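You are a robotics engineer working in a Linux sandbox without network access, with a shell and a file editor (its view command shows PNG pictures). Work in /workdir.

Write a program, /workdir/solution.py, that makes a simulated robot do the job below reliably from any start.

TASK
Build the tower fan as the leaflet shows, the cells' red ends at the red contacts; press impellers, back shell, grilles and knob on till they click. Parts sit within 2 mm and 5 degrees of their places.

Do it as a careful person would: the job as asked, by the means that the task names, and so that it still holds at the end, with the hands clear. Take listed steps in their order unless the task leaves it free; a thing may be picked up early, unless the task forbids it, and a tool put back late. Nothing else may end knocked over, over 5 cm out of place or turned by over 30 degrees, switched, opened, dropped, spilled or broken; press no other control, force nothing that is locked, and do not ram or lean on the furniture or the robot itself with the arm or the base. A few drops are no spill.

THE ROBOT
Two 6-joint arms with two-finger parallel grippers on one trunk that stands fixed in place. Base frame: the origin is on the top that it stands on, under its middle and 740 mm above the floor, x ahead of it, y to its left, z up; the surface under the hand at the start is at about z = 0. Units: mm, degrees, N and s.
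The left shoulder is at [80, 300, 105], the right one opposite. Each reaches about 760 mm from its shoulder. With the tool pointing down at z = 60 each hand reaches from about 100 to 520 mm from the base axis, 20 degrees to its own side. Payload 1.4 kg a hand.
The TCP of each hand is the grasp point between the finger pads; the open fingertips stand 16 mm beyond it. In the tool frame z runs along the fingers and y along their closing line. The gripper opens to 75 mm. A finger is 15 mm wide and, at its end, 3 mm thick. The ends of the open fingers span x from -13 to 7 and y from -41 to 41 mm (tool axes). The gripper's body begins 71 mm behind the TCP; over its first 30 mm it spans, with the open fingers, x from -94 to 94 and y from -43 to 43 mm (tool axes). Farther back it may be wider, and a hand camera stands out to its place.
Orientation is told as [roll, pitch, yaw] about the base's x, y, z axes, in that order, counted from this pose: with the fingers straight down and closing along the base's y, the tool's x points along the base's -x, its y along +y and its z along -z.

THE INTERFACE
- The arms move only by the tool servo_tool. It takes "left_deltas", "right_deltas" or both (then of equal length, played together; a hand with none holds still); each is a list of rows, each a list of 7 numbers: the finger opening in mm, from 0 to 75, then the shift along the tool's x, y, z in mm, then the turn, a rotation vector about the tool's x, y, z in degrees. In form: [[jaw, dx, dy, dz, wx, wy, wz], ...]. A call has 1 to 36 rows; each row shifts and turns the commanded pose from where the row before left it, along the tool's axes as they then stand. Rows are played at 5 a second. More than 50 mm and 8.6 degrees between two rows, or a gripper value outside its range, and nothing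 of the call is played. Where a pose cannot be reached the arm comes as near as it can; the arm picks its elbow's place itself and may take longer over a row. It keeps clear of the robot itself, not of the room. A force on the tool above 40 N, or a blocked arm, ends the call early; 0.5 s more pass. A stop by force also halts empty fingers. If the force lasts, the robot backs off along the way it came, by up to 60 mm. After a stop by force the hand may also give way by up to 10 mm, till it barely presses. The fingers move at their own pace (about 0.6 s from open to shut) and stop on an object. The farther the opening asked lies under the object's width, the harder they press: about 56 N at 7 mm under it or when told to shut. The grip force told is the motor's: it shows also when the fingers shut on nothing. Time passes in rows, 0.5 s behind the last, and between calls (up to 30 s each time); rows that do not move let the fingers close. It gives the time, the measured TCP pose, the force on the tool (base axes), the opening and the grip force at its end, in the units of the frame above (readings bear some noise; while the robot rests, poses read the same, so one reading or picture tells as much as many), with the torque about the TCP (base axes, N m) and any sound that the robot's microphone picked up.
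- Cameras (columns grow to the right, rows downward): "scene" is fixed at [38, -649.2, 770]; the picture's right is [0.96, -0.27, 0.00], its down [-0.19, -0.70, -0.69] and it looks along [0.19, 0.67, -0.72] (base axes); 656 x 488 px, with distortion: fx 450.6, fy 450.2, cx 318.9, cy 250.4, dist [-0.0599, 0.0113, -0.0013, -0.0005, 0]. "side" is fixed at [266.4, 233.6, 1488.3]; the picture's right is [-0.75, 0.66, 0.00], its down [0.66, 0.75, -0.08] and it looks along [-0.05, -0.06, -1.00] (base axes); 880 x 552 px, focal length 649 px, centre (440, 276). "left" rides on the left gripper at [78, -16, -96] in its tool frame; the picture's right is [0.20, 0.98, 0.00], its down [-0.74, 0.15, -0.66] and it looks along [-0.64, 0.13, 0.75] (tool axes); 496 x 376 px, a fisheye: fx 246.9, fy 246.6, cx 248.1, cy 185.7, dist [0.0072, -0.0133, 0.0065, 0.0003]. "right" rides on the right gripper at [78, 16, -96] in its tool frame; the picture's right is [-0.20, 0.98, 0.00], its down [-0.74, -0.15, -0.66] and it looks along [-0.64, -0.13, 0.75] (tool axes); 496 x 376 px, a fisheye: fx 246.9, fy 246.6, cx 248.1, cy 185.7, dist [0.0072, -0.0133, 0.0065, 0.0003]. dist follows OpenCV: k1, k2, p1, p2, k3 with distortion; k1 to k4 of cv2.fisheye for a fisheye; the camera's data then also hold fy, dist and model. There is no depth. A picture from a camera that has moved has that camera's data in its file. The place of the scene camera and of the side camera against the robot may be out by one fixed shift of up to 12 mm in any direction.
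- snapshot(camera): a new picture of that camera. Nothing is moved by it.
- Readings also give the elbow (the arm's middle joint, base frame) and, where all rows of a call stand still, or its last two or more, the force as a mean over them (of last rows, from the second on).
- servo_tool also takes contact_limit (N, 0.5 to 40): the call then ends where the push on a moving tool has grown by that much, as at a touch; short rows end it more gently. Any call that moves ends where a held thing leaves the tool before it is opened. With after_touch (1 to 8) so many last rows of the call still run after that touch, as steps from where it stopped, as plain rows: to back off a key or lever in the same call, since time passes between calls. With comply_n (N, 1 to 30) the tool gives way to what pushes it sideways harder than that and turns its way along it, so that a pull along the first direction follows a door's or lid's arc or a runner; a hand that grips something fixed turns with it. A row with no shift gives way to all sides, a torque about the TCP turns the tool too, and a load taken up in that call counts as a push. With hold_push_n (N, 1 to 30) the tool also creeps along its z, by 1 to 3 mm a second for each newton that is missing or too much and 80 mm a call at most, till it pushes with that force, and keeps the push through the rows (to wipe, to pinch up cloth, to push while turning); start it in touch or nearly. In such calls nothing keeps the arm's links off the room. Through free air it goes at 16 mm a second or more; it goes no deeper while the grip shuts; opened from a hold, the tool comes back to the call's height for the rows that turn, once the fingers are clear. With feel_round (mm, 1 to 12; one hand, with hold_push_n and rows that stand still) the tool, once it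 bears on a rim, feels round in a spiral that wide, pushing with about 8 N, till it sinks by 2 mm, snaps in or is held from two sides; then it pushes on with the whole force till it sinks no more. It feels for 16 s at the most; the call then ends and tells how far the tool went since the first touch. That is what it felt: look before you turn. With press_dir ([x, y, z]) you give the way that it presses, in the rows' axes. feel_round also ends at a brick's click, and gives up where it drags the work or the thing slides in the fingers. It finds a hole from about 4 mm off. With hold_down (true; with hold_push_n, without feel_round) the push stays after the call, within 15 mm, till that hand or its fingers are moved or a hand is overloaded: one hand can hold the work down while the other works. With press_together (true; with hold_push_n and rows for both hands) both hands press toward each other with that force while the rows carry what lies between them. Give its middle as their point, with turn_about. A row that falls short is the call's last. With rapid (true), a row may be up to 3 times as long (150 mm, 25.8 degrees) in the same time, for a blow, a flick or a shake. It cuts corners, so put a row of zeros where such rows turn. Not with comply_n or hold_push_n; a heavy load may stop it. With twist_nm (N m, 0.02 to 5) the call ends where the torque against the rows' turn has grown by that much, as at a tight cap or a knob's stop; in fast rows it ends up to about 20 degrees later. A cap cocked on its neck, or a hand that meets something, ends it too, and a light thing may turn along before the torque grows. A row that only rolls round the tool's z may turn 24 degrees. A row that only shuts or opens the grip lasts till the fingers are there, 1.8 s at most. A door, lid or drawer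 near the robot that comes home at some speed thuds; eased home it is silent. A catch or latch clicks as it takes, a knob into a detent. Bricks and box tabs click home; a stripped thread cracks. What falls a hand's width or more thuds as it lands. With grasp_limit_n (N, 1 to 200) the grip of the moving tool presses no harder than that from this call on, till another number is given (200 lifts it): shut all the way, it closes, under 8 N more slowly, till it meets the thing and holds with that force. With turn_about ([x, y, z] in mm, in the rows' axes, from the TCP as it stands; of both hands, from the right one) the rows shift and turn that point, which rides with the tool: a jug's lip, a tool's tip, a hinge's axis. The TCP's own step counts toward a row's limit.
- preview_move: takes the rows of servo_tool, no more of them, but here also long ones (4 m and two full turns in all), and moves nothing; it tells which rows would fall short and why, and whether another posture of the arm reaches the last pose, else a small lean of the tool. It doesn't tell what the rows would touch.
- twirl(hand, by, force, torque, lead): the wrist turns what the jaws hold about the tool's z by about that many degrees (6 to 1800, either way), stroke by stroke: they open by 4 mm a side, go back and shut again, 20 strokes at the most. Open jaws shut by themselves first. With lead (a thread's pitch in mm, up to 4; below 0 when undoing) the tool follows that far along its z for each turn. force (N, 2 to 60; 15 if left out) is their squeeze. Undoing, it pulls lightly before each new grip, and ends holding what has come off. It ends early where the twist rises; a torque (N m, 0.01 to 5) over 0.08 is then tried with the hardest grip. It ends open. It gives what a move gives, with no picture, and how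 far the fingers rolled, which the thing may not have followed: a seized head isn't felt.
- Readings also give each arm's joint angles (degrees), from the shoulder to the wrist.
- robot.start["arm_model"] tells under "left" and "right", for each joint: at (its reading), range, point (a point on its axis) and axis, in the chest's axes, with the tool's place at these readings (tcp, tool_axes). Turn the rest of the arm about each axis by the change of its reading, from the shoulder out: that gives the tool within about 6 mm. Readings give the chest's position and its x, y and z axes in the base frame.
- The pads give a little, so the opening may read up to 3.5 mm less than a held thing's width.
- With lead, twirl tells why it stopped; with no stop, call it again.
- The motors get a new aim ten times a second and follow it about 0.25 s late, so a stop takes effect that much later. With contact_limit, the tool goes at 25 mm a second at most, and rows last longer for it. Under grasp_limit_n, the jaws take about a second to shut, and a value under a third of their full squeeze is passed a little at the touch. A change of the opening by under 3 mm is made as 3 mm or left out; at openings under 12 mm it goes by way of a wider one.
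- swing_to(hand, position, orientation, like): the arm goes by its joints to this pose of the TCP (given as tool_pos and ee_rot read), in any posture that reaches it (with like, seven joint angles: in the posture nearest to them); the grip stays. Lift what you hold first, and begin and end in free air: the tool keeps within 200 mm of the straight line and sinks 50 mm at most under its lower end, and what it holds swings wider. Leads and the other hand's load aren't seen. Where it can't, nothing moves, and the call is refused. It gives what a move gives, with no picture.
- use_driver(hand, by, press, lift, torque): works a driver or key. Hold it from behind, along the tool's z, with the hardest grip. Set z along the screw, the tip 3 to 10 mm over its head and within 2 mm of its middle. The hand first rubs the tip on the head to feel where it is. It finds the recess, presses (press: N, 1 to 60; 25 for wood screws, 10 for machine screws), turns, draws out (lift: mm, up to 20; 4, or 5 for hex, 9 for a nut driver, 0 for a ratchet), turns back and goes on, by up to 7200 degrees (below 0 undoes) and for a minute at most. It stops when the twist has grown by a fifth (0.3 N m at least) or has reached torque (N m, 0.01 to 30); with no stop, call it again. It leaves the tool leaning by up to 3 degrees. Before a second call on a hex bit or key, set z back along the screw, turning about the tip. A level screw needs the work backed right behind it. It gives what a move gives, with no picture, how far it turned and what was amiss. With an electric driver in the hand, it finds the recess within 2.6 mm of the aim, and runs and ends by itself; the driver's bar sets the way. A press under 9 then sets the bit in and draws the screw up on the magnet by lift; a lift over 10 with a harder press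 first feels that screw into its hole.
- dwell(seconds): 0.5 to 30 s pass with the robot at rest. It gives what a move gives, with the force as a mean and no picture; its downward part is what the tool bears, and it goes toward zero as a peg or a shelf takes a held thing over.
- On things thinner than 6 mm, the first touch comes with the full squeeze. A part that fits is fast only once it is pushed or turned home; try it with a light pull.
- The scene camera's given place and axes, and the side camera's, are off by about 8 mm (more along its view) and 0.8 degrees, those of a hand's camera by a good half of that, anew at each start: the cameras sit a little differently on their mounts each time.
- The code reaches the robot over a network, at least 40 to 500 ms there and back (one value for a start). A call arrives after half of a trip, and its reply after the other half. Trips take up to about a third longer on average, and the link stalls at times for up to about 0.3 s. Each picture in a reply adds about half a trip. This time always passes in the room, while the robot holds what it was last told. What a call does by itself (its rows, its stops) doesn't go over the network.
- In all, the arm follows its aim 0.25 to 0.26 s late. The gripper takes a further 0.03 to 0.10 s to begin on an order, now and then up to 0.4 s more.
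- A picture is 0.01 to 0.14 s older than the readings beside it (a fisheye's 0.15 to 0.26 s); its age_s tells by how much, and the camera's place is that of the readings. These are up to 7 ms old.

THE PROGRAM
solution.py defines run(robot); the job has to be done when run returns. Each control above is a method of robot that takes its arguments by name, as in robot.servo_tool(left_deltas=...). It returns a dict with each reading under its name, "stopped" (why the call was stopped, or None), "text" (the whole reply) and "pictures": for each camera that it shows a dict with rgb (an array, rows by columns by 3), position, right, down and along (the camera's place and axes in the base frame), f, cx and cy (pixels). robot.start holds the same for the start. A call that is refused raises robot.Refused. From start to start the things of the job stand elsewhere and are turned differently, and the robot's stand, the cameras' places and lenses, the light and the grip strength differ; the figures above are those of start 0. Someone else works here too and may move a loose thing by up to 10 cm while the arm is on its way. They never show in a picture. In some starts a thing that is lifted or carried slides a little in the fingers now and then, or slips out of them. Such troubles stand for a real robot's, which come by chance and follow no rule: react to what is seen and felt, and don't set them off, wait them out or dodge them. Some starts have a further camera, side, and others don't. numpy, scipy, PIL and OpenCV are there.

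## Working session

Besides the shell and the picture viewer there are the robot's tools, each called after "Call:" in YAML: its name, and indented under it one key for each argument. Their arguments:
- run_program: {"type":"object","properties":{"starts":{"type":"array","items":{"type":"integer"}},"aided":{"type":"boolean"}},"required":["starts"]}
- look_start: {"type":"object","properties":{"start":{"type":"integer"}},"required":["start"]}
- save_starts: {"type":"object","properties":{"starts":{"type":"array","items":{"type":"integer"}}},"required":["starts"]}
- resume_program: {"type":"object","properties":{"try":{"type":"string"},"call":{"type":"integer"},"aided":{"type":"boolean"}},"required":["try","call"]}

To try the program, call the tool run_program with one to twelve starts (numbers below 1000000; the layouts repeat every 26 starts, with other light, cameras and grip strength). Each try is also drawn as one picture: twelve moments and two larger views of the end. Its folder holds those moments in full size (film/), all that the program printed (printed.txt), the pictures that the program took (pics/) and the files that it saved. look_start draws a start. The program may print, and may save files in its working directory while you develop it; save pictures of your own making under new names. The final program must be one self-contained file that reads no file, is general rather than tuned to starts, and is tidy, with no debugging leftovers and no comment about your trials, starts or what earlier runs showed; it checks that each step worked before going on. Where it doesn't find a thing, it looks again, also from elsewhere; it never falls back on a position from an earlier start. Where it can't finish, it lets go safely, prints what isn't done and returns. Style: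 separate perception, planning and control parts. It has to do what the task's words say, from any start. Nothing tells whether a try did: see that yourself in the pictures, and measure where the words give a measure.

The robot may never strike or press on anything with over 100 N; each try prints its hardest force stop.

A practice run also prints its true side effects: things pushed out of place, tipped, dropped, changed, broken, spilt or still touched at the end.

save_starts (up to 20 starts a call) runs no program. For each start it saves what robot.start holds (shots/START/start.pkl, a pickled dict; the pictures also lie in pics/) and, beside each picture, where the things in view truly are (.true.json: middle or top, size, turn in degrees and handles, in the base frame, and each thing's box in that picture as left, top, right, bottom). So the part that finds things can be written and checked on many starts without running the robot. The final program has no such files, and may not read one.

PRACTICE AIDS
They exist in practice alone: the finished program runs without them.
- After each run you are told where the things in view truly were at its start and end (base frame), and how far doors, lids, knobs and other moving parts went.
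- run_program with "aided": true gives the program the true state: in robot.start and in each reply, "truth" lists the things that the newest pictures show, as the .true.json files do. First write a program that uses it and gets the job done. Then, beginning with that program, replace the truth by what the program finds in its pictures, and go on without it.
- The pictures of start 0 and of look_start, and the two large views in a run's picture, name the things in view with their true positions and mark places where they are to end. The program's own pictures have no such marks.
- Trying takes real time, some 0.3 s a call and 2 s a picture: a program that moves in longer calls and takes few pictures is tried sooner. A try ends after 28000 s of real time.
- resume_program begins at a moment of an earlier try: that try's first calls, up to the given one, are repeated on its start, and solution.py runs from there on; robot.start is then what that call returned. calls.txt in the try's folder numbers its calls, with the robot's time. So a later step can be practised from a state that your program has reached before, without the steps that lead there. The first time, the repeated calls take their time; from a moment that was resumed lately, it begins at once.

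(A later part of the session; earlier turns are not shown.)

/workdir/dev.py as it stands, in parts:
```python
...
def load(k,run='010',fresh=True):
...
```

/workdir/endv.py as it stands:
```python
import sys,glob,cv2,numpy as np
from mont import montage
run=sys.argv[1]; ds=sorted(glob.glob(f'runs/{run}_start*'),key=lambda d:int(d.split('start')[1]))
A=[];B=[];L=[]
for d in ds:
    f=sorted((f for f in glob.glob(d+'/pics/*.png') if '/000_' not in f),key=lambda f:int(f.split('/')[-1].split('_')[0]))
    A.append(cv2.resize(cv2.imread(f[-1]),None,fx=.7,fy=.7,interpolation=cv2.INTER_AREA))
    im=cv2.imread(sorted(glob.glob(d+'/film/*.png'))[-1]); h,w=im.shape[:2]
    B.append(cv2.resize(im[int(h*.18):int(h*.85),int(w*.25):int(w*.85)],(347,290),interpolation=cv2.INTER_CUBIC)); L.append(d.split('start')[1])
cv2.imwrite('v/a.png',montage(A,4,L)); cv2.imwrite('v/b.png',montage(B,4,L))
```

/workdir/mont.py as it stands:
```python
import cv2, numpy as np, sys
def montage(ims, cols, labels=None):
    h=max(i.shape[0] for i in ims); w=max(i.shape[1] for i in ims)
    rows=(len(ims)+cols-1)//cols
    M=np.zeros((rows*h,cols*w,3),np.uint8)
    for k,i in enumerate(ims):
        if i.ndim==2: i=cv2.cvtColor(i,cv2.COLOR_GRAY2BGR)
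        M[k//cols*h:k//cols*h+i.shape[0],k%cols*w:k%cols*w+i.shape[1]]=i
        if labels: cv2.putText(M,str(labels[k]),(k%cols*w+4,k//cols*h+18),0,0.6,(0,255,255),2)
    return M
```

```bash
cd /workdir && for r in 030 031 032 034 035; do for d in runs/${r}_start*; do echo "$d $(stat -c %y $d/solution.py | cut -c12-19) $(stat -c %y $d/printed.txt | cut -c12-19) $(stat -c %y $d/film.png | cut -c12-19)"; done; done | tail -34; for f in $(ls runs/035_start241/ck_* | sort -t_ -k3 -n | sed -n '1p;10p;20p'); do stat -c '%y %n' $f | cut -c12-19,36-; done; uptime
```

```text
runs/030_start204 02:55:42 03:31:21 00:00:00
runs/030_start205 02:55:40 03:50:27 00:00:00
runs/031_start210 03:56:11 04:30:59 00:00:00
runs/031_start211 03:56:31 04:35:20 00:00:00
runs/031_start212 03:55:49 04:28:47 00:00:00
runs/031_start213 03:56:30 04:30:31 00:00:00
runs/031_start214 03:56:29 04:45:04 00:00:00
runs/031_start216 03:55:49 04:36:28 00:00:00
runs/031_start218 03:56:09 04:28:36 00:00:00
runs/031_start220 03:56:32 04:30:13 00:00:00
runs/031_start223 03:55:50 04:34:12 00:00:00
runs/031_start226 03:56:10 04:34:32 00:00:00
runs/031_start228 03:55:49 04:31:18 00:00:00
runs/031_start232 03:56:10 04:30:56 00:00:00
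runs/032_start189 04:50:42 05:01:03 00:00:00
runs/032_start214 04:50:42 04:58:16 00:00:00
runs/032_start216 04:50:42 05:00:16 00:00:00
runs/032_start218 04:50:42 05:10:20 00:00:00
runs/032_start33 04:51:00 05:00:33 00:00:00
runs/032_start59 04:50:59 05:00:37 00:00:00
runs/034_start234 05:39:31 06:18:49 00:00:00
runs/034_start240 05:39:29 06:22:01 00:00:00
runs/034_start241 05:39:55 06:12:52 00:00:00
runs/034_start242 05:39:07 06:13:42 00:00:00
runs/034_start244 05:39:56 06:24:15 00:00:00
runs/034_start246 05:39:31 06:33:09 00:00:00
runs/034_start250 05:39:55 06:16:42 00:00:00
runs/034_start252 05:39:08 06:29:10 00:00:00
runs/034_start254 05:39:29 06:18:40 00:00:00
runs/034_start256 05:39:09 06:27:16 00:00:00
runs/034_start257 05:39:08 06:26:15 00:00:00
runs/034_start258 05:39:51 06:19:53 00:00:00
runs/035_start241 06:39:01 07:21:25 00:00:00
runs/035_start252 06:39:02 07:21:00 00:00:00
06:42:20 runs/035_start241/ck_74_153.00.pkl
06:56:45 runs/035_start241/ck_454_630.00.pkl
07:13:53 runs/035_start241/ck_846_1127.20.pkl
 07:53:56 up 8 min,  0 users,  load average: 0.26, 0.39, 0.21
```

```bash
cd /workdir && cp -r src src_bak_036 && cp fan.py cand_036.py && cp fan.py solution.py && python3 -c "import solution; print(solution.run)" && grep -cE "open\(|pickle|truth" solution.py
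```

```text
<function run at 0x7f5a729b6480>
0
```

Call:
run_program:
  starts: [261,262,263,265,267,269,271,273,275,277]

```text
start 261: the program ran to its end; ended at 787 s after 511 calls; force stops 0; side effects: none; picture: runs/036_start261/film.png
truly, at the start (base frame, mm): tower fan motor middle [121.0, -31.0, 20.0], turned 117.0 degrees; air duct middle [48.0, -460.0, 13.0], turned -143.0 degrees; tower fan motor middle [269.0, 387.0, 20.0], turned 143.0 degrees; air duct middle [2.0, -127.0, 13.0], turned -74.0 degrees; tower fan motor middle [173.0, 303.0, 20.0], turned 160.0 degrees; air duct middle [354.0, -259.0, 13.0], turned 75.0 degrees; red-tipped cell middle [352.0, 201.0, 17.0], turned 100.0 degrees; red-tipped cell middle [466.0, 309.0, 9.0], turned -69.0 degrees; control board middle [344.0, -342.0, 26.0], turned -172.0 degrees; impeller middle [124.0, 165.0, 7.0], turned -2.0 degrees; impeller middle [264.0, 291.0, 7.0], turned 180.0 degrees; impeller middle [364.0, 331.0, 7.0], turned -113.0 degrees; tower fan back shell middle [345.0, -4.0, 21.0], turned 94.0 degrees; speed knob middle [433.0, -494.0, 8.0], turned 3.0 degrees; inlet grille middle [212.0, -304.0, 6.0], turned 162.0 degrees; inlet grille middle [174.0, -447.0, 6.0], turned 16.0 degrees
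truly, at the end (base frame, mm): tower fan motor middle [230.0, -164.0, 29.0], turned 162.0 degrees; air duct middle [48.0, -460.0, 13.0], turned -143.0 degrees; tower fan motor middle [230.0, -39.0, 29.0], turned 39.0 degrees; air duct middle [2.0, -127.0, 13.0], turned -74.0 degrees; tower fan motor middle [230.0, -101.0, 29.0], turned 54.0 degrees; air duct middle [354.0, -259.0, 13.0], turned 75.0 degrees; red-tipped cell middle [352.0, 201.0, 17.0], turned 100.0 degrees; red-tipped cell middle [466.0, 309.0, 9.0], turned -69.0 degrees; control board middle [344.0, -342.0, 26.0], turned -172.0 degrees; impeller middle [169.0, -150.0, 16.0], turned -143.0 degrees; impeller middle [230.0, -39.0, 49.0], turned 89.0 degrees; impeller middle [230.0, -101.0, 49.0], turned 157.0 degrees; tower fan back shell middle [345.0, -4.0, 21.0], turned 94.0 degrees; speed knob middle [433.0, -494.0, 8.0], turned 3.0 degrees; inlet grille middle [212.0, -304.0, 6.0], turned 162.0 degrees; inlet grille middle [174.0, -447.0, 6.0], turned 16.0 degrees
Trying again: the motor is not where it was.
Trying again: the right arm was stopped: stopped in row 9 (right hand): the held thing left the tool; the commanded pose is now the measured one.
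Not done, as no impeller is to be seen. Still to be built in: impeller, duct, cell, board, back shell, grille, knob.

start 262: the program ran to its end; ended at 712 s after 493 calls; force stops 0; side effects: none; picture: runs/036_start262/film.png
truly, at the start (base frame, mm): tower fan motor middle [174.0, 50.0, 20.0], turned -50.0 degrees; air duct middle [304.0, -420.0, 13.0], turned 173.0 degrees; tower fan motor middle [149.0, 631.0, 20.0], turned 79.0 degrees; air duct middle [201.0, -216.0, 13.0], turned -153.0 degrees; tower fan motor middle [410.0, 333.0, 20.0], turned 58.0 degrees; air duct middle [150.0, -104.0, 13.0], turned 72.0 degrees; red-tipped cell middle [329.0, 352.0, 9.0], turned 118.0 degrees; red-tipped cell middle [409.0, 479.0, 9.0], turned 92.0 degrees; control board middle [134.0, -25.0, 26.0], turned 114.0 degrees; impeller middle [154.0, 227.0, 7.0], turned -84.0 degrees; impeller middle [618.0, 383.0, 7.0], turned 93.0 degrees; impeller middle [238.0, 436.0, 7.0], turned 39.0 degrees; tower fan back shell middle [434.0, 83.0, 21.0], turned -91.0 degrees; speed knob middle [508.0, -176.0, 8.0], turned -63.0 degrees; inlet grille middle [424.0, -206.0, 6.0], turned -173.0 degrees; inlet grille middle [334.0, -134.0, 6.0], turned 85.0 degrees
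truly, at the end (base frame, mm): tower fan motor middle [281.0, -15.0, 29.0], turned -80.0 degrees; air duct middle [304.0, -420.0, 13.0], turned 173.0 degrees; tower fan motor middle [280.0, 109.0, 29.0], turned 4.0 degrees; air duct middle [201.0, -216.0, 13.0], turned -153.0 degrees; tower fan motor middle [280.0, 48.0, 29.0], turned -32.0 degrees; air duct middle [150.0, -104.0, 13.0], turned 72.0 degrees; red-tipped cell middle [329.0, 352.0, 9.0], turned 118.0 degrees; red-tipped cell middle [409.0, 479.0, 9.0], turned 92.0 degrees; control board middle [134.0, -25.0, 26.0], turned 114.0 degrees; impeller middle [142.0, 319.0, 7.0], turned -166.0 degrees; impeller middle [280.0, 109.0, 49.0], turned -23.0 degrees; impeller middle [281.0, -15.0, 49.0], turned -96.0 degrees; tower fan back shell middle [434.0, 83.0, 21.0], turned -91.0 degrees; speed knob middle [508.0, -176.0, 8.0], turned -63.0 degrees; inlet grille middle [424.0, -206.0, 6.0], turned -173.0 degrees; inlet grille middle [334.0, -134.0, 6.0], turned 85.0 degrees
Trying again: the left arm was stopped: stopped in row 20 (left hand): the held thing left the tool; the commanded pose is now the measured one.
Trying again: the fingers do not shut on the impeller.
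Trying again: the impeller is not where it was.
Trying again: the fingers do not shut on the impeller.
Trying again: the impeller is not where it was.
Not done, as no impeller is to be seen. Still to be built in: impeller, duct, cell, board, back shell, grille, knob.

start 263: the program ran to its end; ended at 1086 s after 853 calls; force stops 0; side effects: none; picture: runs/036_start263/film.png
truly, at the start (base frame, mm): tower fan motor middle [48.0, 150.0, 20.0], turned 131.0 degrees; air duct middle [185.0, -264.0, 13.0], turned 166.0 degrees; tower fan motor middle [299.0, 629.0, 20.0], turned 114.0 degrees; air duct middle [168.0, 109.0, 13.0], turned 104.0 degrees; tower fan motor middle [196.0, 311.0, 20.0], turned -153.0 degrees; air duct middle [352.0, -317.0, 13.0], turned 76.0 degrees; red-tipped cell middle [345.0, 325.0, 9.0], turned -173.0 degrees; red-tipped cell middle [413.0, 447.0, 9.0], turned 69.0 degrees; control board middle [448.0, -192.0, 26.0], turned -139.0 degrees; impeller middle [478.0, 191.0, 7.0], turned 178.0 degrees; impeller middle [546.0, 420.0, 7.0], turned 83.0 degrees; impeller middle [331.0, 525.0, 7.0], turned -122.0 degrees; tower fan back shell middle [394.0, 112.0, 21.0], turned -83.0 degrees; speed knob middle [265.0, -206.0, 8.0], turned 86.0 degrees; inlet grille middle [355.0, -120.0, 6.0], turned -64.0 degrees; inlet grille middle [160.0, -174.0, 6.0], turned -57.0 degrees
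truly, at the end (base frame, mm): tower fan motor middle [280.0, 111.0, 29.0], turned 176.0 degrees; air duct middle [279.0, 50.0, 50.0], turned 155.0 degrees; tower fan motor middle [279.0, 50.0, 29.0], turned 24.0 degrees; air duct middle [280.0, 112.0, 50.0], turned 74.0 degrees; tower fan motor middle [279.0, -13.0, 29.0], turned 72.0 degrees; air duct middle [279.0, -12.0, 50.0], turned 166.0 degrees; red-tipped cell middle [295.0, 185.0, 30.0], turned -90.0 degrees; red-tipped cell middle [264.0, 184.0, 30.0], turned -90.0 degrees; control board middle [280.0, 242.0, 48.0], turned 90.0 degrees; impeller middle [279.0, 50.0, 49.0], turned 88.0 degrees; impeller middle [280.0, 111.0, 49.0], turned 103.0 degrees; tower fan back shell middle [280.0, 111.0, 47.0], turned -90.0 degrees; speed knob middle [280.0, 242.0, 72.0], turned 117.0 degrees; inlet grille middle [279.0, 50.0, 70.0], turned -4.0 degrees; inlet grille middle [280.0, 112.0, 70.0], turned -163.0 degrees; inlet grille middle [279.0, -12.0, 70.0], turned -21.0 degrees
The fan is built.

start 265: the program ran to its end; ended at 1414 s after 1006 calls; force stops 0; side effects: none; picture: runs/036_start265/film.png
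truly, at the start (base frame, mm): tower fan motor middle [226.0, 393.0, 20.0], turned 70.0 degrees; air duct middle [266.0, -328.0, 13.0], turned 91.0 degrees; tower fan motor middle [501.0, 497.0, 20.0], turned -62.0 degrees; air duct middle [239.0, -132.0, 13.0], turned -3.0 degrees; tower fan motor middle [352.0, 537.0, 20.0], turned -57.0 degrees; air duct middle [148.0, -53.0, 13.0], turned 117.0 degrees; red-tipped cell middle [336.0, 396.0, 17.0], turned -111.0 degrees; red-tipped cell middle [377.0, 380.0, 17.0], turned -111.0 degrees; control board middle [465.0, 97.0, 26.0], turned -106.0 degrees; impeller middle [302.0, 311.0, 7.0], turned 58.0 degrees; impeller middle [444.0, 366.0, 7.0], turned 4.0 degrees; impeller middle [160.0, 488.0, 7.0], turned -104.0 degrees; tower fan back shell middle [383.0, 126.0, 21.0], turned -88.0 degrees; speed knob middle [118.0, -190.0, 8.0], turned 52.0 degrees; inlet grille middle [162.0, 135.0, 6.0], turned -173.0 degrees; inlet grille middle [444.0, -96.0, 6.0], turned 29.0 degrees
truly, at the end (base frame, mm): tower fan motor middle [279.0, 49.0, 29.0], turned -67.0 degrees; air duct middle [279.0, 49.0, 50.0], turned -164.0 degrees; tower fan motor middle [279.0, 111.0, 29.0], turned 87.0 degrees; air duct middle [279.0, 111.0, 50.0], turned 59.0 degrees; tower fan motor middle [279.0, -14.0, 29.0], turned 168.0 degrees; air duct middle [279.0, -14.0, 50.0], turned 108.0 degrees; red-tipped cell middle [264.0, 184.0, 30.0], turned -90.0 degrees; red-tipped cell middle [294.0, 184.0, 30.0], turned -90.0 degrees; control board middle [280.0, 242.0, 48.0], turned 90.0 degrees; impeller middle [279.0, 111.0, 49.0], turned -91.0 degrees; impeller middle [279.0, 49.0, 49.0], turned -116.0 degrees; impeller middle [279.0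, -14.0, 49.0], turned 114.0 degrees; tower fan back shell middle [279.0, 110.0, 47.0], turned -90.0 degrees; speed knob middle [280.0, 242.0, 72.0], turned 94.0 degrees; inlet grille middle [279.0, 111.0, 70.0], turned -173.0 degrees; inlet grille middle [279.0, 49.0, 70.0], turned 88.0 degrees
Trying again: the duct does not go in.
The fan is built.

start 267: the program ran to its end; ended at 1323 s after 1066 calls; force stops 0; side effects: none; picture: runs/036_start267/film.png
truly, at the start (base frame, mm): tower fan motor middle [255.0, 241.0, 20.0], turned -66.0 degrees; air duct middle [133.0, -584.0, 13.0], turned -121.0 degrees; tower fan motor middle [113.0, 69.0, 20.0], turned 88.0 degrees; air duct middle [354.0, -526.0, 13.0], turned 13.0 degrees; tower fan motor middle [469.0, 173.0, 20.0], turned -147.0 degrees; air duct middle [255.0, -648.0, 13.0], turned 129.0 degrees; red-tipped cell middle [340.0, 56.0, 9.0], turned 2.0 degrees; red-tipped cell middle [587.0, 72.0, 9.0], turned -94.0 degrees; control board middle [439.0, -510.0, 26.0], turned -5.0 degrees; impeller middle [174.0, -14.0, 7.0], turned 134.0 degrees; impeller middle [363.0, 8.0, 7.0], turned -103.0 degrees; impeller middle [383.0, 259.0, 7.0], turned 94.0 degrees; tower fan back shell middle [417.0, -212.0, 21.0], turned -70.0 degrees; speed knob middle [214.0, -575.0, 8.0], turned 63.0 degrees; inlet grille middle [169.0, -263.0, 6.0], turned -127.0 degrees; inlet grille middle [548.0, -510.0, 6.0], turned -171.0 degrees
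truly, at the end (base frame, mm): tower fan motor middle [281.0, -252.0, 29.0], turned -96.0 degrees; air duct middle [281.0, -252.0, 50.0], turned 45.0 degrees; tower fan motor middle [280.0, -190.0, 29.0], turned 103.0 degrees; air duct middle [280.0, -190.0, 50.0], turned 141.0 degrees; tower fan motor middle [281.0, -314.0, 29.0], turned 34.0 degrees; air duct middle [281.0, -314.0, 50.0], turned 149.0 degrees; red-tipped cell middle [265.0, -117.0, 30.0], turned -90.0 degrees; red-tipped cell middle [295.0, -117.0, 30.0], turned -90.0 degrees; control board middle [280.0, -58.0, 48.0], turned 90.0 degrees; impeller middle [281.0, -252.0, 49.0], turned 153.0 degrees; impeller middle [281.0, -314.0, 49.0], turned -147.0 degrees; tower fan back shell middle [280.0, -190.0, 47.0], turned -89.0 degrees; speed knob middle [280.0, -58.0, 72.0], turned -146.0 degrees; inlet grille middle [281.0, -251.0, 70.0], turned -21.0 degrees; inlet grille middle [282.0, -313.0, 70.0], turned 130.0 degrees; inlet grille middle [280.0, -189.0, 70.0], turned -96.0 degrees
Trying again: the motor is not where it was.
The fan is built.

start 269: the program ran to its end; ended at 1211 s after 843 calls; force stops 0; side effects: none; picture: runs/036_start269/film.png
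truly, at the start (base frame, mm): tower fan motor middle [223.0, 384.0, 20.0], turned 137.0 degrees; air duct middle [343.0, -136.0, 13.0], turned 154.0 degrees; tower fan motor middle [233.0, 577.0, 20.0], turned -51.0 degrees; air duct middle [525.0, -277.0, 13.0], turned -93.0 degrees; tower fan motor middle [443.0, 514.0, 20.0], turned -1.0 degrees; air duct middle [312.0, -316.0, 13.0], turned -19.0 degrees; red-tipped cell middle [354.0, 430.0, 17.0], turned -96.0 degrees; red-tipped cell middle [398.0, 426.0, 17.0], turned -96.0 degrees; control board middle [464.0, -55.0, 26.0], turned -120.0 degrees; impeller middle [201.0, 78.0, 7.0], turned 30.0 degrees; impeller middle [586.0, 342.0, 7.0], turned -66.0 degrees; impeller middle [391.0, 605.0, 7.0], turned -37.0 degrees; tower fan back shell middle [415.0, 148.0, 21.0], turned -77.0 degrees; speed knob middle [290.0, -210.0, 8.0], turned -149.0 degrees; inlet grille middle [128.0, 59.0, 6.0], turned 1.0 degrees; inlet grille middle [99.0, -114.0, 6.0], turned 85.0 degrees
truly, at the end (base frame, mm): tower fan motor middle [280.0, 109.0, 29.0], turned 17.0 degrees; air duct middle [280.0, 47.0, 50.0], turned -145.0 degrees; tower fan motor middle [280.0, 47.0, 29.0], turned 158.0 degrees; air duct middle [281.0, 109.0, 50.0], turned -1.0 degrees; tower fan motor middle [280.0, -15.0, 29.0], turned -15.0 degrees; air duct middle [280.0, -14.0, 50.0], turned 71.0 degrees; red-tipped cell middle [296.0, 183.0, 30.0], turned -90.0 degrees; red-tipped cell middle [265.0, 183.0, 30.0], turned -90.0 degrees; control board middle [281.0, 240.0, 48.0], turned -90.0 degrees; impeller middle [280.0, -15.0, 49.0], turned 0.0 degrees; impeller middle [280.0, 109.0, 49.0], turned -157.0 degrees; impeller middle [280.0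, 47.0, 49.0], turned 99.0 degrees; tower fan back shell middle [280.0, 109.0, 47.0], turned -90.0 degrees; speed knob middle [281.0, 240.0, 72.0], turned -105.0 degrees; inlet grille middle [280.0, 109.0, 70.0], turned -14.0 degrees; inlet grille middle [280.0, -15.0, 70.0], turned 114.0 degrees
The fan is built.

start 271: the program ran to its end; ended at 1283 s after 919 calls; force stops 0; side effects: none; picture: runs/036_start271/film.png
truly, at the start (base frame, mm): tower fan motor middle [195.0, 165.0, 20.0], turned 164.0 degrees; air duct middle [185.0, -263.0, 13.0], turned -72.0 degrees; tower fan motor middle [129.0, -149.0, 20.0], turned 91.0 degrees; air duct middle [250.0, -511.0, 13.0], turned -84.0 degrees; tower fan motor middle [237.0, 335.0, 20.0], turned 23.0 degrees; air duct middle [244.0, -710.0, 13.0], turned 115.0 degrees; red-tipped cell middle [334.0, 49.0, 9.0], turned 7.0 degrees; red-tipped cell middle [537.0, 79.0, 9.0], turned -14.0 degrees; control board middle [416.0, -544.0, 26.0], turned -25.0 degrees; impeller middle [128.0, -76.0, 7.0], turned 44.0 degrees; impeller middle [207.0, 29.0, 7.0], turned -81.0 degrees; impeller middle [472.0, 270.0, 7.0], turned -18.0 degrees; tower fan back shell middle [385.0, -199.0, 21.0], turned -89.0 degrees; speed knob middle [180.0, -408.0, 8.0], turned 154.0 degrees; inlet grille middle [353.0, -639.0, 6.0], turned -141.0 degrees; inlet grille middle [448.0, -428.0, 6.0], turned -62.0 degrees
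truly, at the end (base frame, mm): tower fan motor middle [280.0, -250.0, 29.0], turned -61.0 degrees; air duct middle [280.0, -250.0, 50.0], turned -53.0 degrees; tower fan motor middle [280.0, -188.0, 29.0], turned 151.0 degrees; air duct middle [280.0, -188.0, 50.0], turned 51.0 degrees; tower fan motor middle [280.0, -312.0, 29.0], turned 143.0 degrees; air duct middle [280.0, -312.0, 50.0], turned -21.0 degrees; red-tipped cell middle [265.0, -115.0, 30.0], turned -90.0 degrees; red-tipped cell middle [296.0, -115.0, 30.0], turned -90.0 degrees; control board middle [281.0, -57.0, 48.0], turned 90.0 degrees; impeller middle [280.0, -250.0, 49.0], turned 84.0 degrees; impeller middle [280.0, -188.0, 49.0], turned -51.0 degrees; impeller middle [280.0, -312.0, 49.0], turned 67.0 degrees; tower fan back shell middle [280.0, -189.0, 47.0], turned -90.0 degrees; speed knob middle [281.0, -57.0, 72.0], turned -41.0 degrees; inlet grille middle [280.0, -312.0, 70.0], turned -95.0 degrees; inlet grille middle [280.0, -188.0, 70.0], turned 73.0 degrees
The fan is built.

start 273: the program ran to its end; ended at 1143 s after 819 calls; force stops 0; side effects: none; picture: runs/036_start273/film.png
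truly, at the start (base frame, mm): tower fan motor middle [426.0, 518.0, 20.0], turned -86.0 degrees; air duct middle [127.0, -102.0, 13.0], turned -81.0 degrees; tower fan motor middle [242.0, 484.0, 20.0], turned 138.0 degrees; air duct middle [434.0, -359.0, 13.0], turned -52.0 degrees; tower fan motor middle [116.0, 556.0, 20.0], turned -19.0 degrees; air duct middle [282.0, -282.0, 13.0], turned -13.0 degrees; red-tipped cell middle [256.0, 380.0, 9.0], turned 93.0 degrees; red-tipped cell middle [501.0, 378.0, 9.0], turned -83.0 degrees; control board middle [198.0, -124.0, 26.0], turned -20.0 degrees; impeller middle [151.0, 150.0, 7.0], turned 27.0 degrees; impeller middle [197.0, 333.0, 7.0], turned -47.0 degrees; impeller middle [357.0, 487.0, 7.0], turned 78.0 degrees; tower fan back shell middle [390.0, 99.0, 21.0], turned -89.0 degrees; speed knob middle [302.0, -207.0, 8.0], turned 161.0 degrees; inlet grille middle [159.0, -352.0, 6.0], turned -99.0 degrees; inlet grille middle [422.0, -144.0, 6.0], turned 7.0 degrees
truly, at the end (base frame, mm): tower fan motor middle [280.0, 50.0, 29.0], turned -175.0 degrees; air duct middle [281.0, 112.0, 50.0], turned 11.0 degrees; tower fan motor middle [281.0, 112.0, 29.0], turned 3.0 degrees; air duct middle [281.0, 50.0, 50.0], turned 54.0 degrees; tower fan motor middle [281.0, -12.0, 29.0], turned 177.0 degrees; air duct middle [281.0, -12.0, 50.0], turned 77.0 degrees; red-tipped cell middle [265.0, 185.0, 30.0], turned -90.0 degrees; red-tipped cell middle [295.0, 185.0, 30.0], turned -90.0 degrees; control board middle [280.0, 243.0, 48.0], turned -90.0 degrees; impeller middle [281.0, -12.0, 49.0], turned -32.0 degrees; impeller middle [280.0, 50.0, 49.0], turned 163.0 degrees; impeller middle [281.0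, 112.0, 49.0], turned -41.0 degrees; tower fan back shell middle [280.0, 111.0, 47.0], turned -90.0 degrees; speed knob middle [280.0, 243.0, 72.0], turned -153.0 degrees; inlet grille middle [280.0, 50.0, 70.0], turned -99.0 degrees; inlet grille middle [281.0, -12.0, 70.0], turned 82.0 degrees
The fan is built.

start 275: the program ran to its end; ended at 1396 s after 925 calls; force stops 0; side effects: none; picture: runs/036_start275/film.png
truly, at the start (base frame, mm): tower fan motor middle [190.0, 243.0, 20.0], turned 110.0 degrees; air duct middle [400.0, -268.0, 13.0], turned 91.0 degrees; tower fan motor middle [239.0, 532.0, 20.0], turned 95.0 degrees; air duct middle [416.0, -161.0, 13.0], turned -157.0 degrees; tower fan motor middle [175.0, 327.0, 20.0], turned 84.0 degrees; air duct middle [177.0, -345.0, 13.0], turned 15.0 degrees; red-tipped cell middle [346.0, 331.0, 9.0], turned -36.0 degrees; red-tipped cell middle [428.0, 352.0, 9.0], turned 128.0 degrees; control board middle [176.0, -101.0, 26.0], turned 176.0 degrees; impeller middle [146.0, 90.0, 7.0], turned 26.0 degrees; impeller middle [632.0, 257.0, 7.0], turned -77.0 degrees; impeller middle [300.0, 464.0, 7.0], turned -77.0 degrees; tower fan back shell middle [412.0, 54.0, 21.0], turned 92.0 degrees; speed knob middle [321.0, -457.0, 8.0], turned -99.0 degrees; inlet grille middle [197.0, -466.0, 6.0], turned -180.0 degrees; inlet grille middle [309.0, -340.0, 6.0], turned -148.0 degrees
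truly, at the end (base frame, mm): tower fan motor middle [280.0, -51.0, 29.0], turned 7.0 degrees; air duct middle [280.0, -52.0, 50.0], turned -174.0 degrees; tower fan motor middle [281.0, 11.0, 29.0], turned 6.0 degrees; air duct middle [280.0, 11.0, 50.0], turned -76.0 degrees; tower fan motor middle [280.0, -113.0, 29.0], turned 84.0 degrees; air duct middle [280.0, -113.0, 50.0], turned 166.0 degrees; red-tipped cell middle [265.0, 84.0, 30.0], turned -90.0 degrees; control board middle [280.0, 142.0, 48.0], turned -90.0 degrees; impeller middle [280.0, -51.0, 49.0], turned 41.0 degrees; impeller middle [280.0, -113.0, 49.0], turned -113.0 degrees; impeller middle [281.0, 11.0, 49.0], turned 154.0 degrees; tower fan back shell middle [280.0, 10.0, 47.0], turned -90.0 degrees; speed knob middle [280.0, 142.0, 72.0], turned -10.0 degrees; inlet grille middle [280.0, -51.0, 70.0], turned -45.0 degrees; inlet grille middle [280.0, -113.0, 70.0], turned -44.0 degrees; inlet grille middle [280.0, 11.0, 70.0], turned -134.0 degrees
The fan is built.

start 277: the program ran to its end; ended at 1257 s after 852 calls; force stops 0; side effects: none; picture: runs/036_start277/film.png
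truly, at the start (base frame, mm): tower fan motor middle [171.0, 248.0, 20.0], turned 176.0 degrees; air duct middle [124.0, -101.0, 13.0], turned -20.0 degrees; tower fan motor middle [292.0, 320.0, 20.0], turned 102.0 degrees; air duct middle [331.0, -359.0, 13.0], turned -102.0 degrees; tower fan motor middle [145.0, 494.0, 20.0], turned 158.0 degrees; air duct middle [332.0, -265.0, 13.0], turned -93.0 degrees; red-tipped cell middle [438.0, 460.0, 9.0], turned 31.0 degrees; red-tipped cell middle [534.0, 316.0, 9.0], turned 121.0 degrees; control board middle [437.0, -358.0, 26.0], turned -149.0 degrees; impeller middle [189.0, 145.0, 7.0], turned 162.0 degrees; impeller middle [385.0, 359.0, 7.0], turned -128.0 degrees; impeller middle [358.0, 517.0, 7.0], turned -170.0 degrees; tower fan back shell middle [392.0, 22.0, 21.0], turned -83.0 degrees; speed knob middle [470.0, -267.0, 8.0], turned 21.0 degrees; inlet grille middle [143.0, 4.0, 6.0], turned 114.0 degrees; inlet grille middle [238.0, -294.0, 6.0], turned -44.0 degrees
truly, at the end (base frame, mm): tower fan motor middle [280.0, -112.0, 29.0], turned 11.0 degrees; air duct middle [280.0, -50.0, 50.0], turned -6.0 degrees; air duct middle [280.0, -112.0, 50.0], turned 2.0 degrees; tower fan motor middle [280.0, -50.0, 29.0], turned 7.0 degrees; air duct middle [280.0, 12.0, 50.0], turned -4.0 degrees; red-tipped cell middle [265.0, 85.0, 30.0], turned -90.0 degrees; control board middle [280.0, 143.0, 48.0], turned -90.0 degrees; impeller middle [280.0, -112.0, 49.0], turned -76.0 degrees; impeller middle [280.0, -50.0, 49.0], turned 124.0 degrees; impeller middle [280.0, 12.0, 49.0], turned -143.0 degrees; tower fan back shell middle [280.0, 11.0, 47.0], turned -90.0 degrees; speed knob middle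 [280.0, 143.0, 72.0], turned 93.0 degrees; inlet grille middle [280.0, 12.0, 70.0], turned 129.0 degrees; inlet grille middle [280.0, -50.0, 70.0], turned 61.0 degrees; inlet grille middle [280.0, -112.0, 70.0], turned -60.0 degrees; cell rest middle [430.0, 270.0, 6.0], turned -90.0 degrees
Trying again: the left arm was stopped: stopped in row 7 (left hand): the held thing left the tool; the commanded pose is now the measured one.
The fan is built.
```

```bash
cd /workdir; export OMP_NUM_THREADS=1; R=$(ls runs | tail -1 | cut -c1-3); echo $R; timeout 40 python3 endv.py $R; ls -la v/a.png v/b.png
```

```text
036
-rw-r--r-- 1 agent agent 1402703 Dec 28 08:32 v/a.png
-rw-r--r-- 1 agent agent 1377850 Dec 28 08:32 v/b.png
```

```bash
cd /workdir; for d in runs/036_start*; do echo "$d $(stat -c %y $d/solution.py | cut -c12-19) $(stat -c %y $d/printed.txt | cut -c12-19) $(wc -l < $d/calls.txt)"; done
export OMP_NUM_THREADS=1; python3 - <<'E'
import cv2,glob
from mont import montage
I=[];L=[]
for s in (261,262):
    im=cv2.imread(f'runs/036_start{s}/film.png'); I.append(im[600:]); L.append(str(s))
cv2.imwrite('v/c.png',cv2.vconcat(I))
E
```

```text
runs/036_start261 07:55:09 08:11:46 511
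runs/036_start262 07:55:08 08:10:41 493
runs/036_start263 07:55:08 08:22:44 853
runs/036_start265 07:55:59 08:31:10 1006
runs/036_start267 07:55:32 08:31:25 1066
runs/036_start269 07:55:55 08:23:01 843
runs/036_start271 07:55:29 08:26:54 919
runs/036_start273 07:55:33 08:21:53 819
runs/036_start275 07:55:32 08:28:32 925
runs/036_start277 07:55:09 08:25:38 852
```

View /workdir/v/c.png

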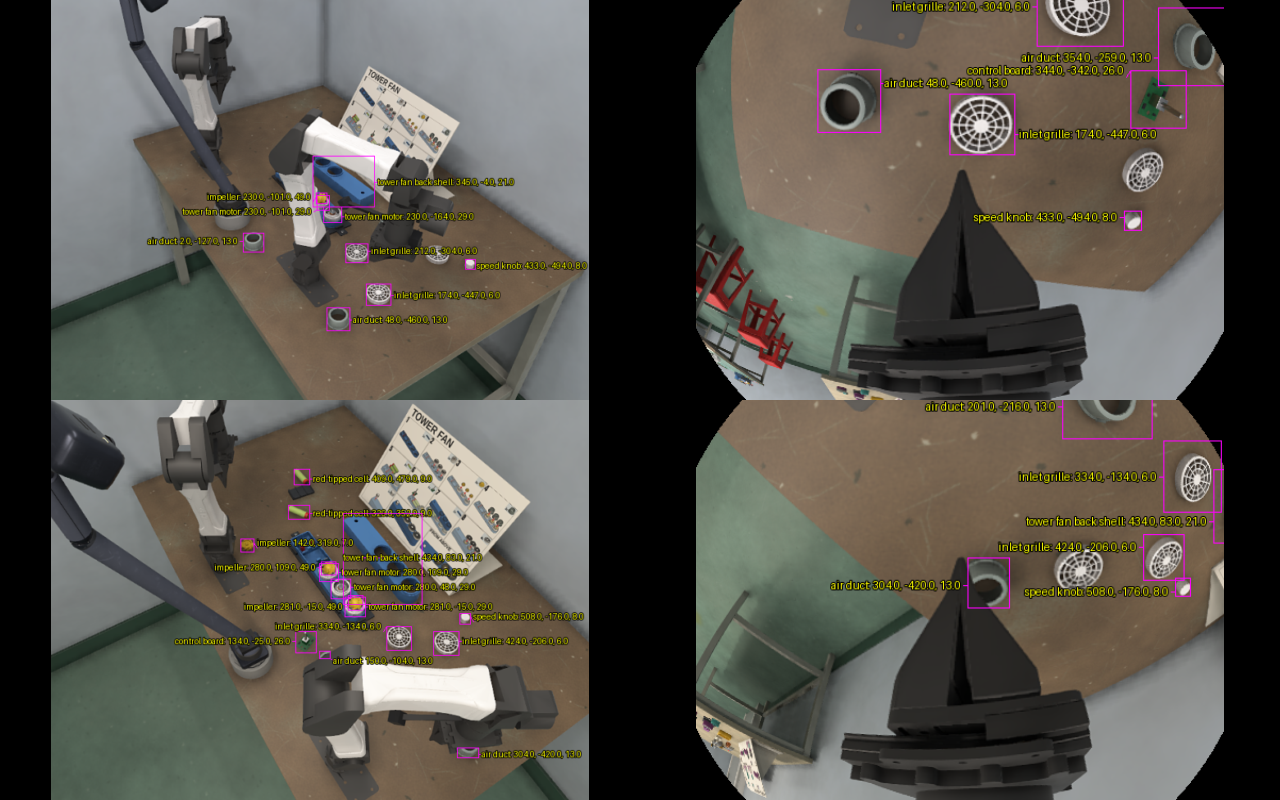

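View /workdir/v/a.png

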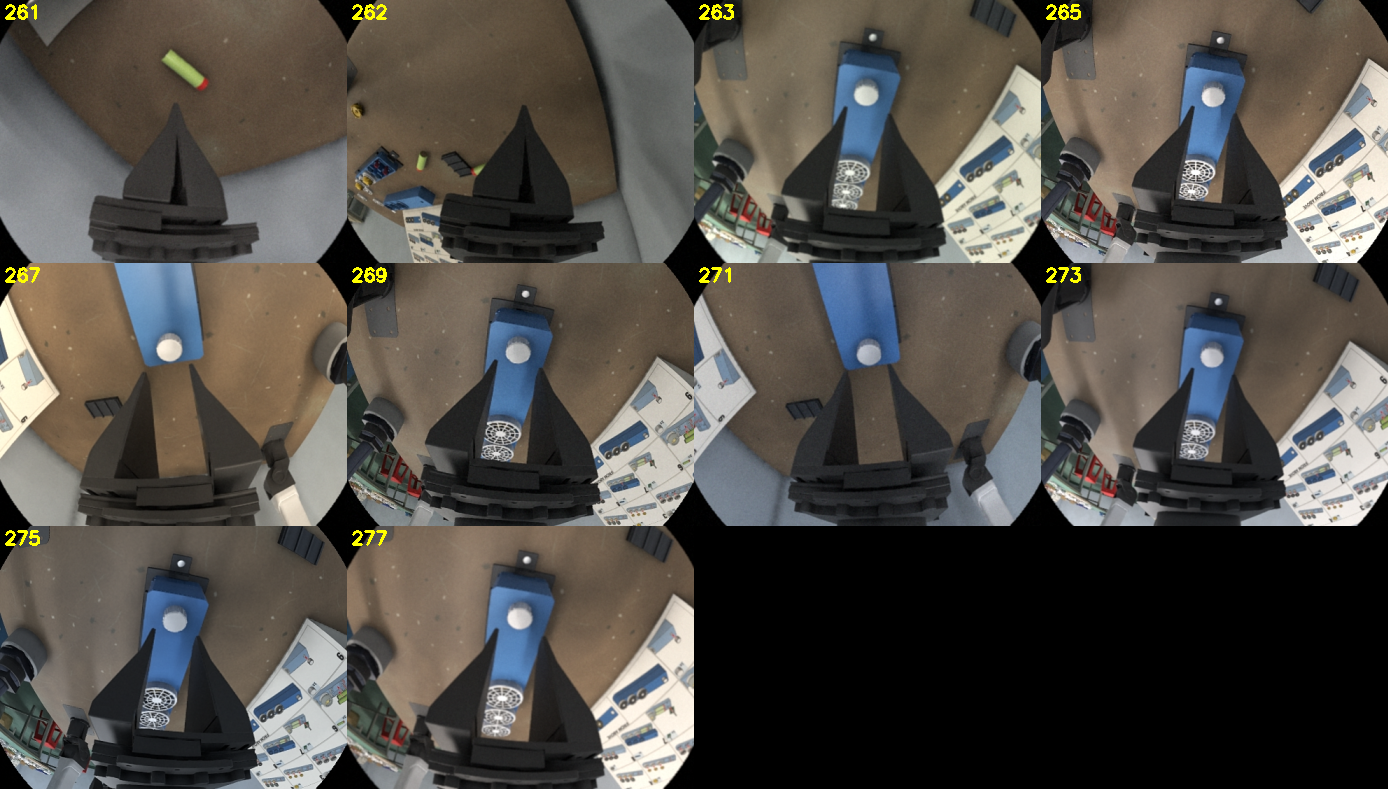

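```bash
cd /workdir && export OMP_NUM_THREADS=1; timeout 100 python3 - <<'E'
import cv2,glob,json,numpy as np
from mont import montage
I=[];L=[]
for s,P,t0 in ((261,(169,-150,16),0),(262,(142,319,7),0)):
    fs=sorted((f for f in glob.glob(f'runs/036_start{s}/pics/*.png') if '/000_' not in f),key=lambda f:int(f.split('/')[-1].split('_')[0]))[-36:]
    C=[]
    for f in fs:
        j=json.load(open(f[:-4]+'.json')); d=np.array(P)-j['position']
        c=np.array([d@j['right'],d@j['down'],d@j['along']]); off=np.hypot(*c[:2]); a=np.arctan2(off,c[2])
        u,v=(c[:2]/off*a*247+(248,186))
        if not(45<u<450 and 45<v<250): continue
        im=cv2.imread(f)[int(v)-45:int(v)+45,int(u)-45:int(u)+45]
        h=cv2.cvtColor(im,cv2.COLOR_BGR2HSV); y=((h[...,0]>14)&(h[...,0]<32)&(h[...,1]>170)).sum()
        C.append((y,f,im))
    for y,f,im in sorted(C,key=lambda c:-c[0])[:4]:
        I.append(cv2.resize(im,None,fx=3.5,fy=3.5,interpolation=cv2.INTER_CUBIC)); L.append(f"{s} {f.split('/')[-1][:-4]}")
cv2.imwrite('v/c.png',montage(I,4,L))
E
timeout 100 python3 endw.py 036; cmp solution.py cand_036.py && cmp solution.py runs/036_start263/solution.py && echo "solution.py is the version just tried"
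```

```text
solution.py is the version just tried
```

View /workdir/v/c.png

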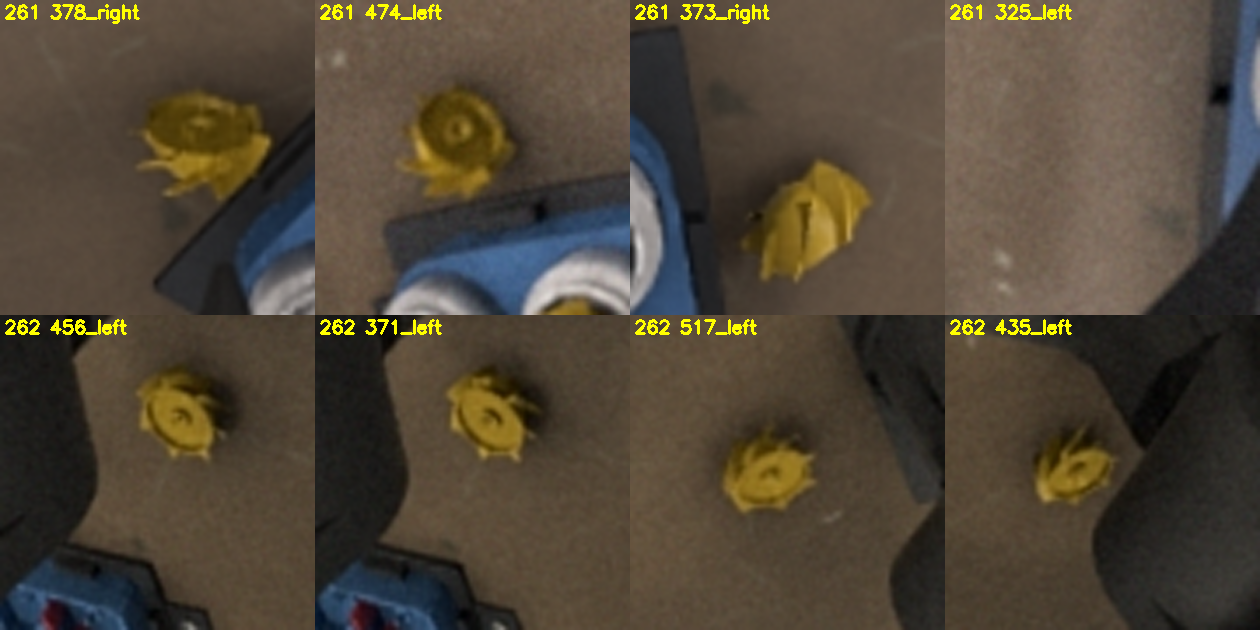

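View /workdir/v/a.png

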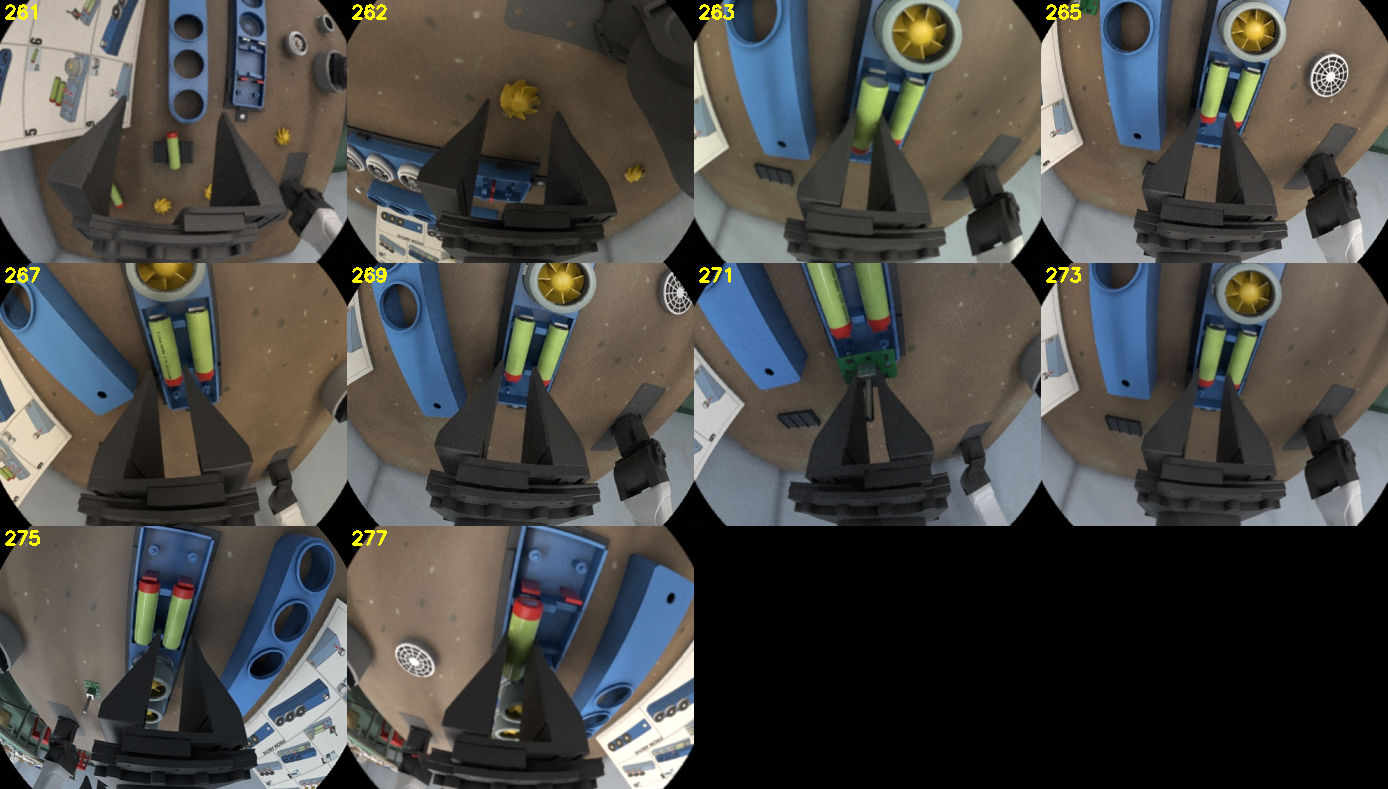

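```bash
cd /workdir && export OMP_NUM_THREADS=1; timeout 100 python3 - <<'E'
import cv2,glob,numpy as np
from mont import montage
fs=sorted((f for f in glob.glob('runs/036_start277/pics/*.png') if '/000_' not in f),key=lambda f:int(f.split('/')[-1].split('_')[0]))
pick=fs[-70:-28:3][:12]
cv2.imwrite('v/c.png',montage([cv2.resize(cv2.imread(f),None,fx=.7,fy=.7,interpolation=cv2.INTER_AREA) for f in pick],4,[f.split('/')[-1][:-4] for f in pick]))
E
```

```text
(no output)
```

View /workdir/v/c.png

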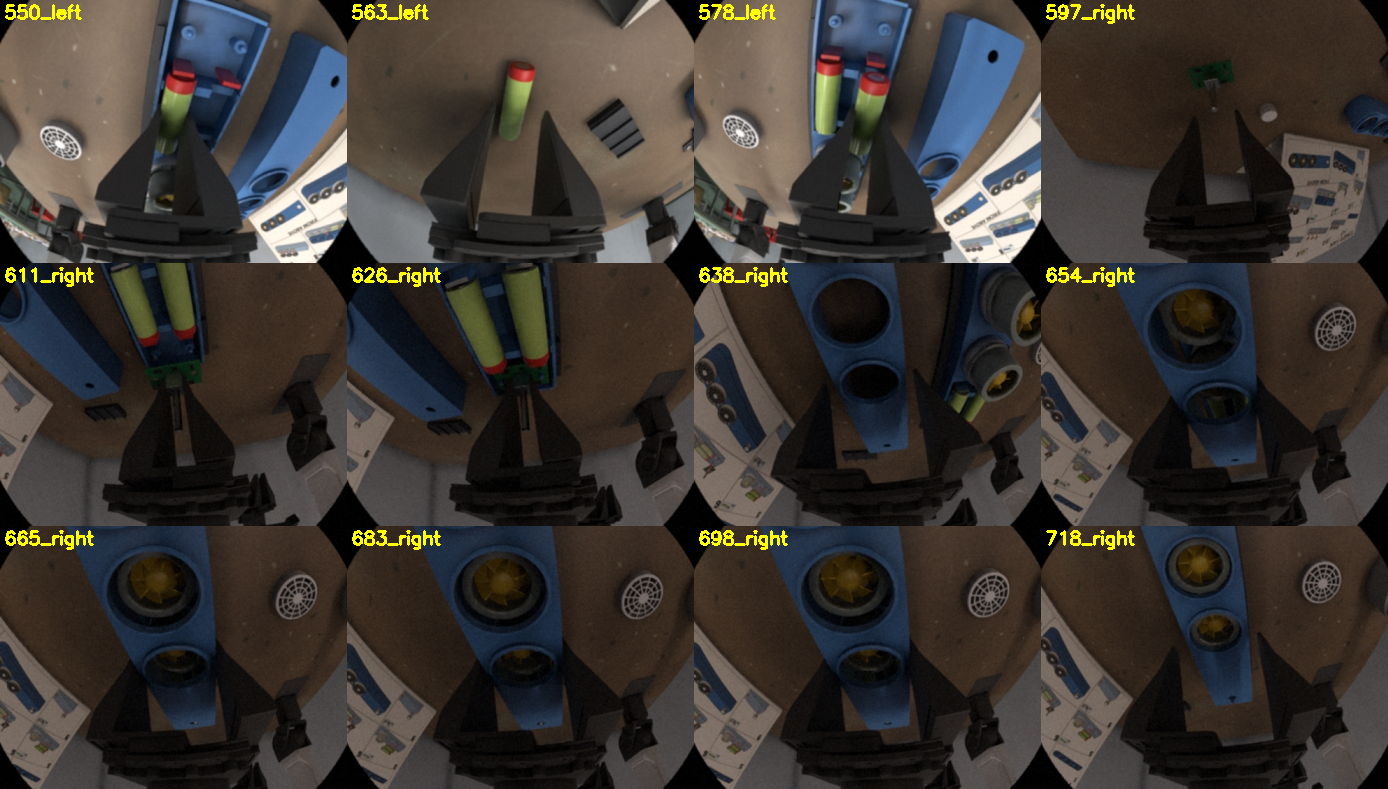

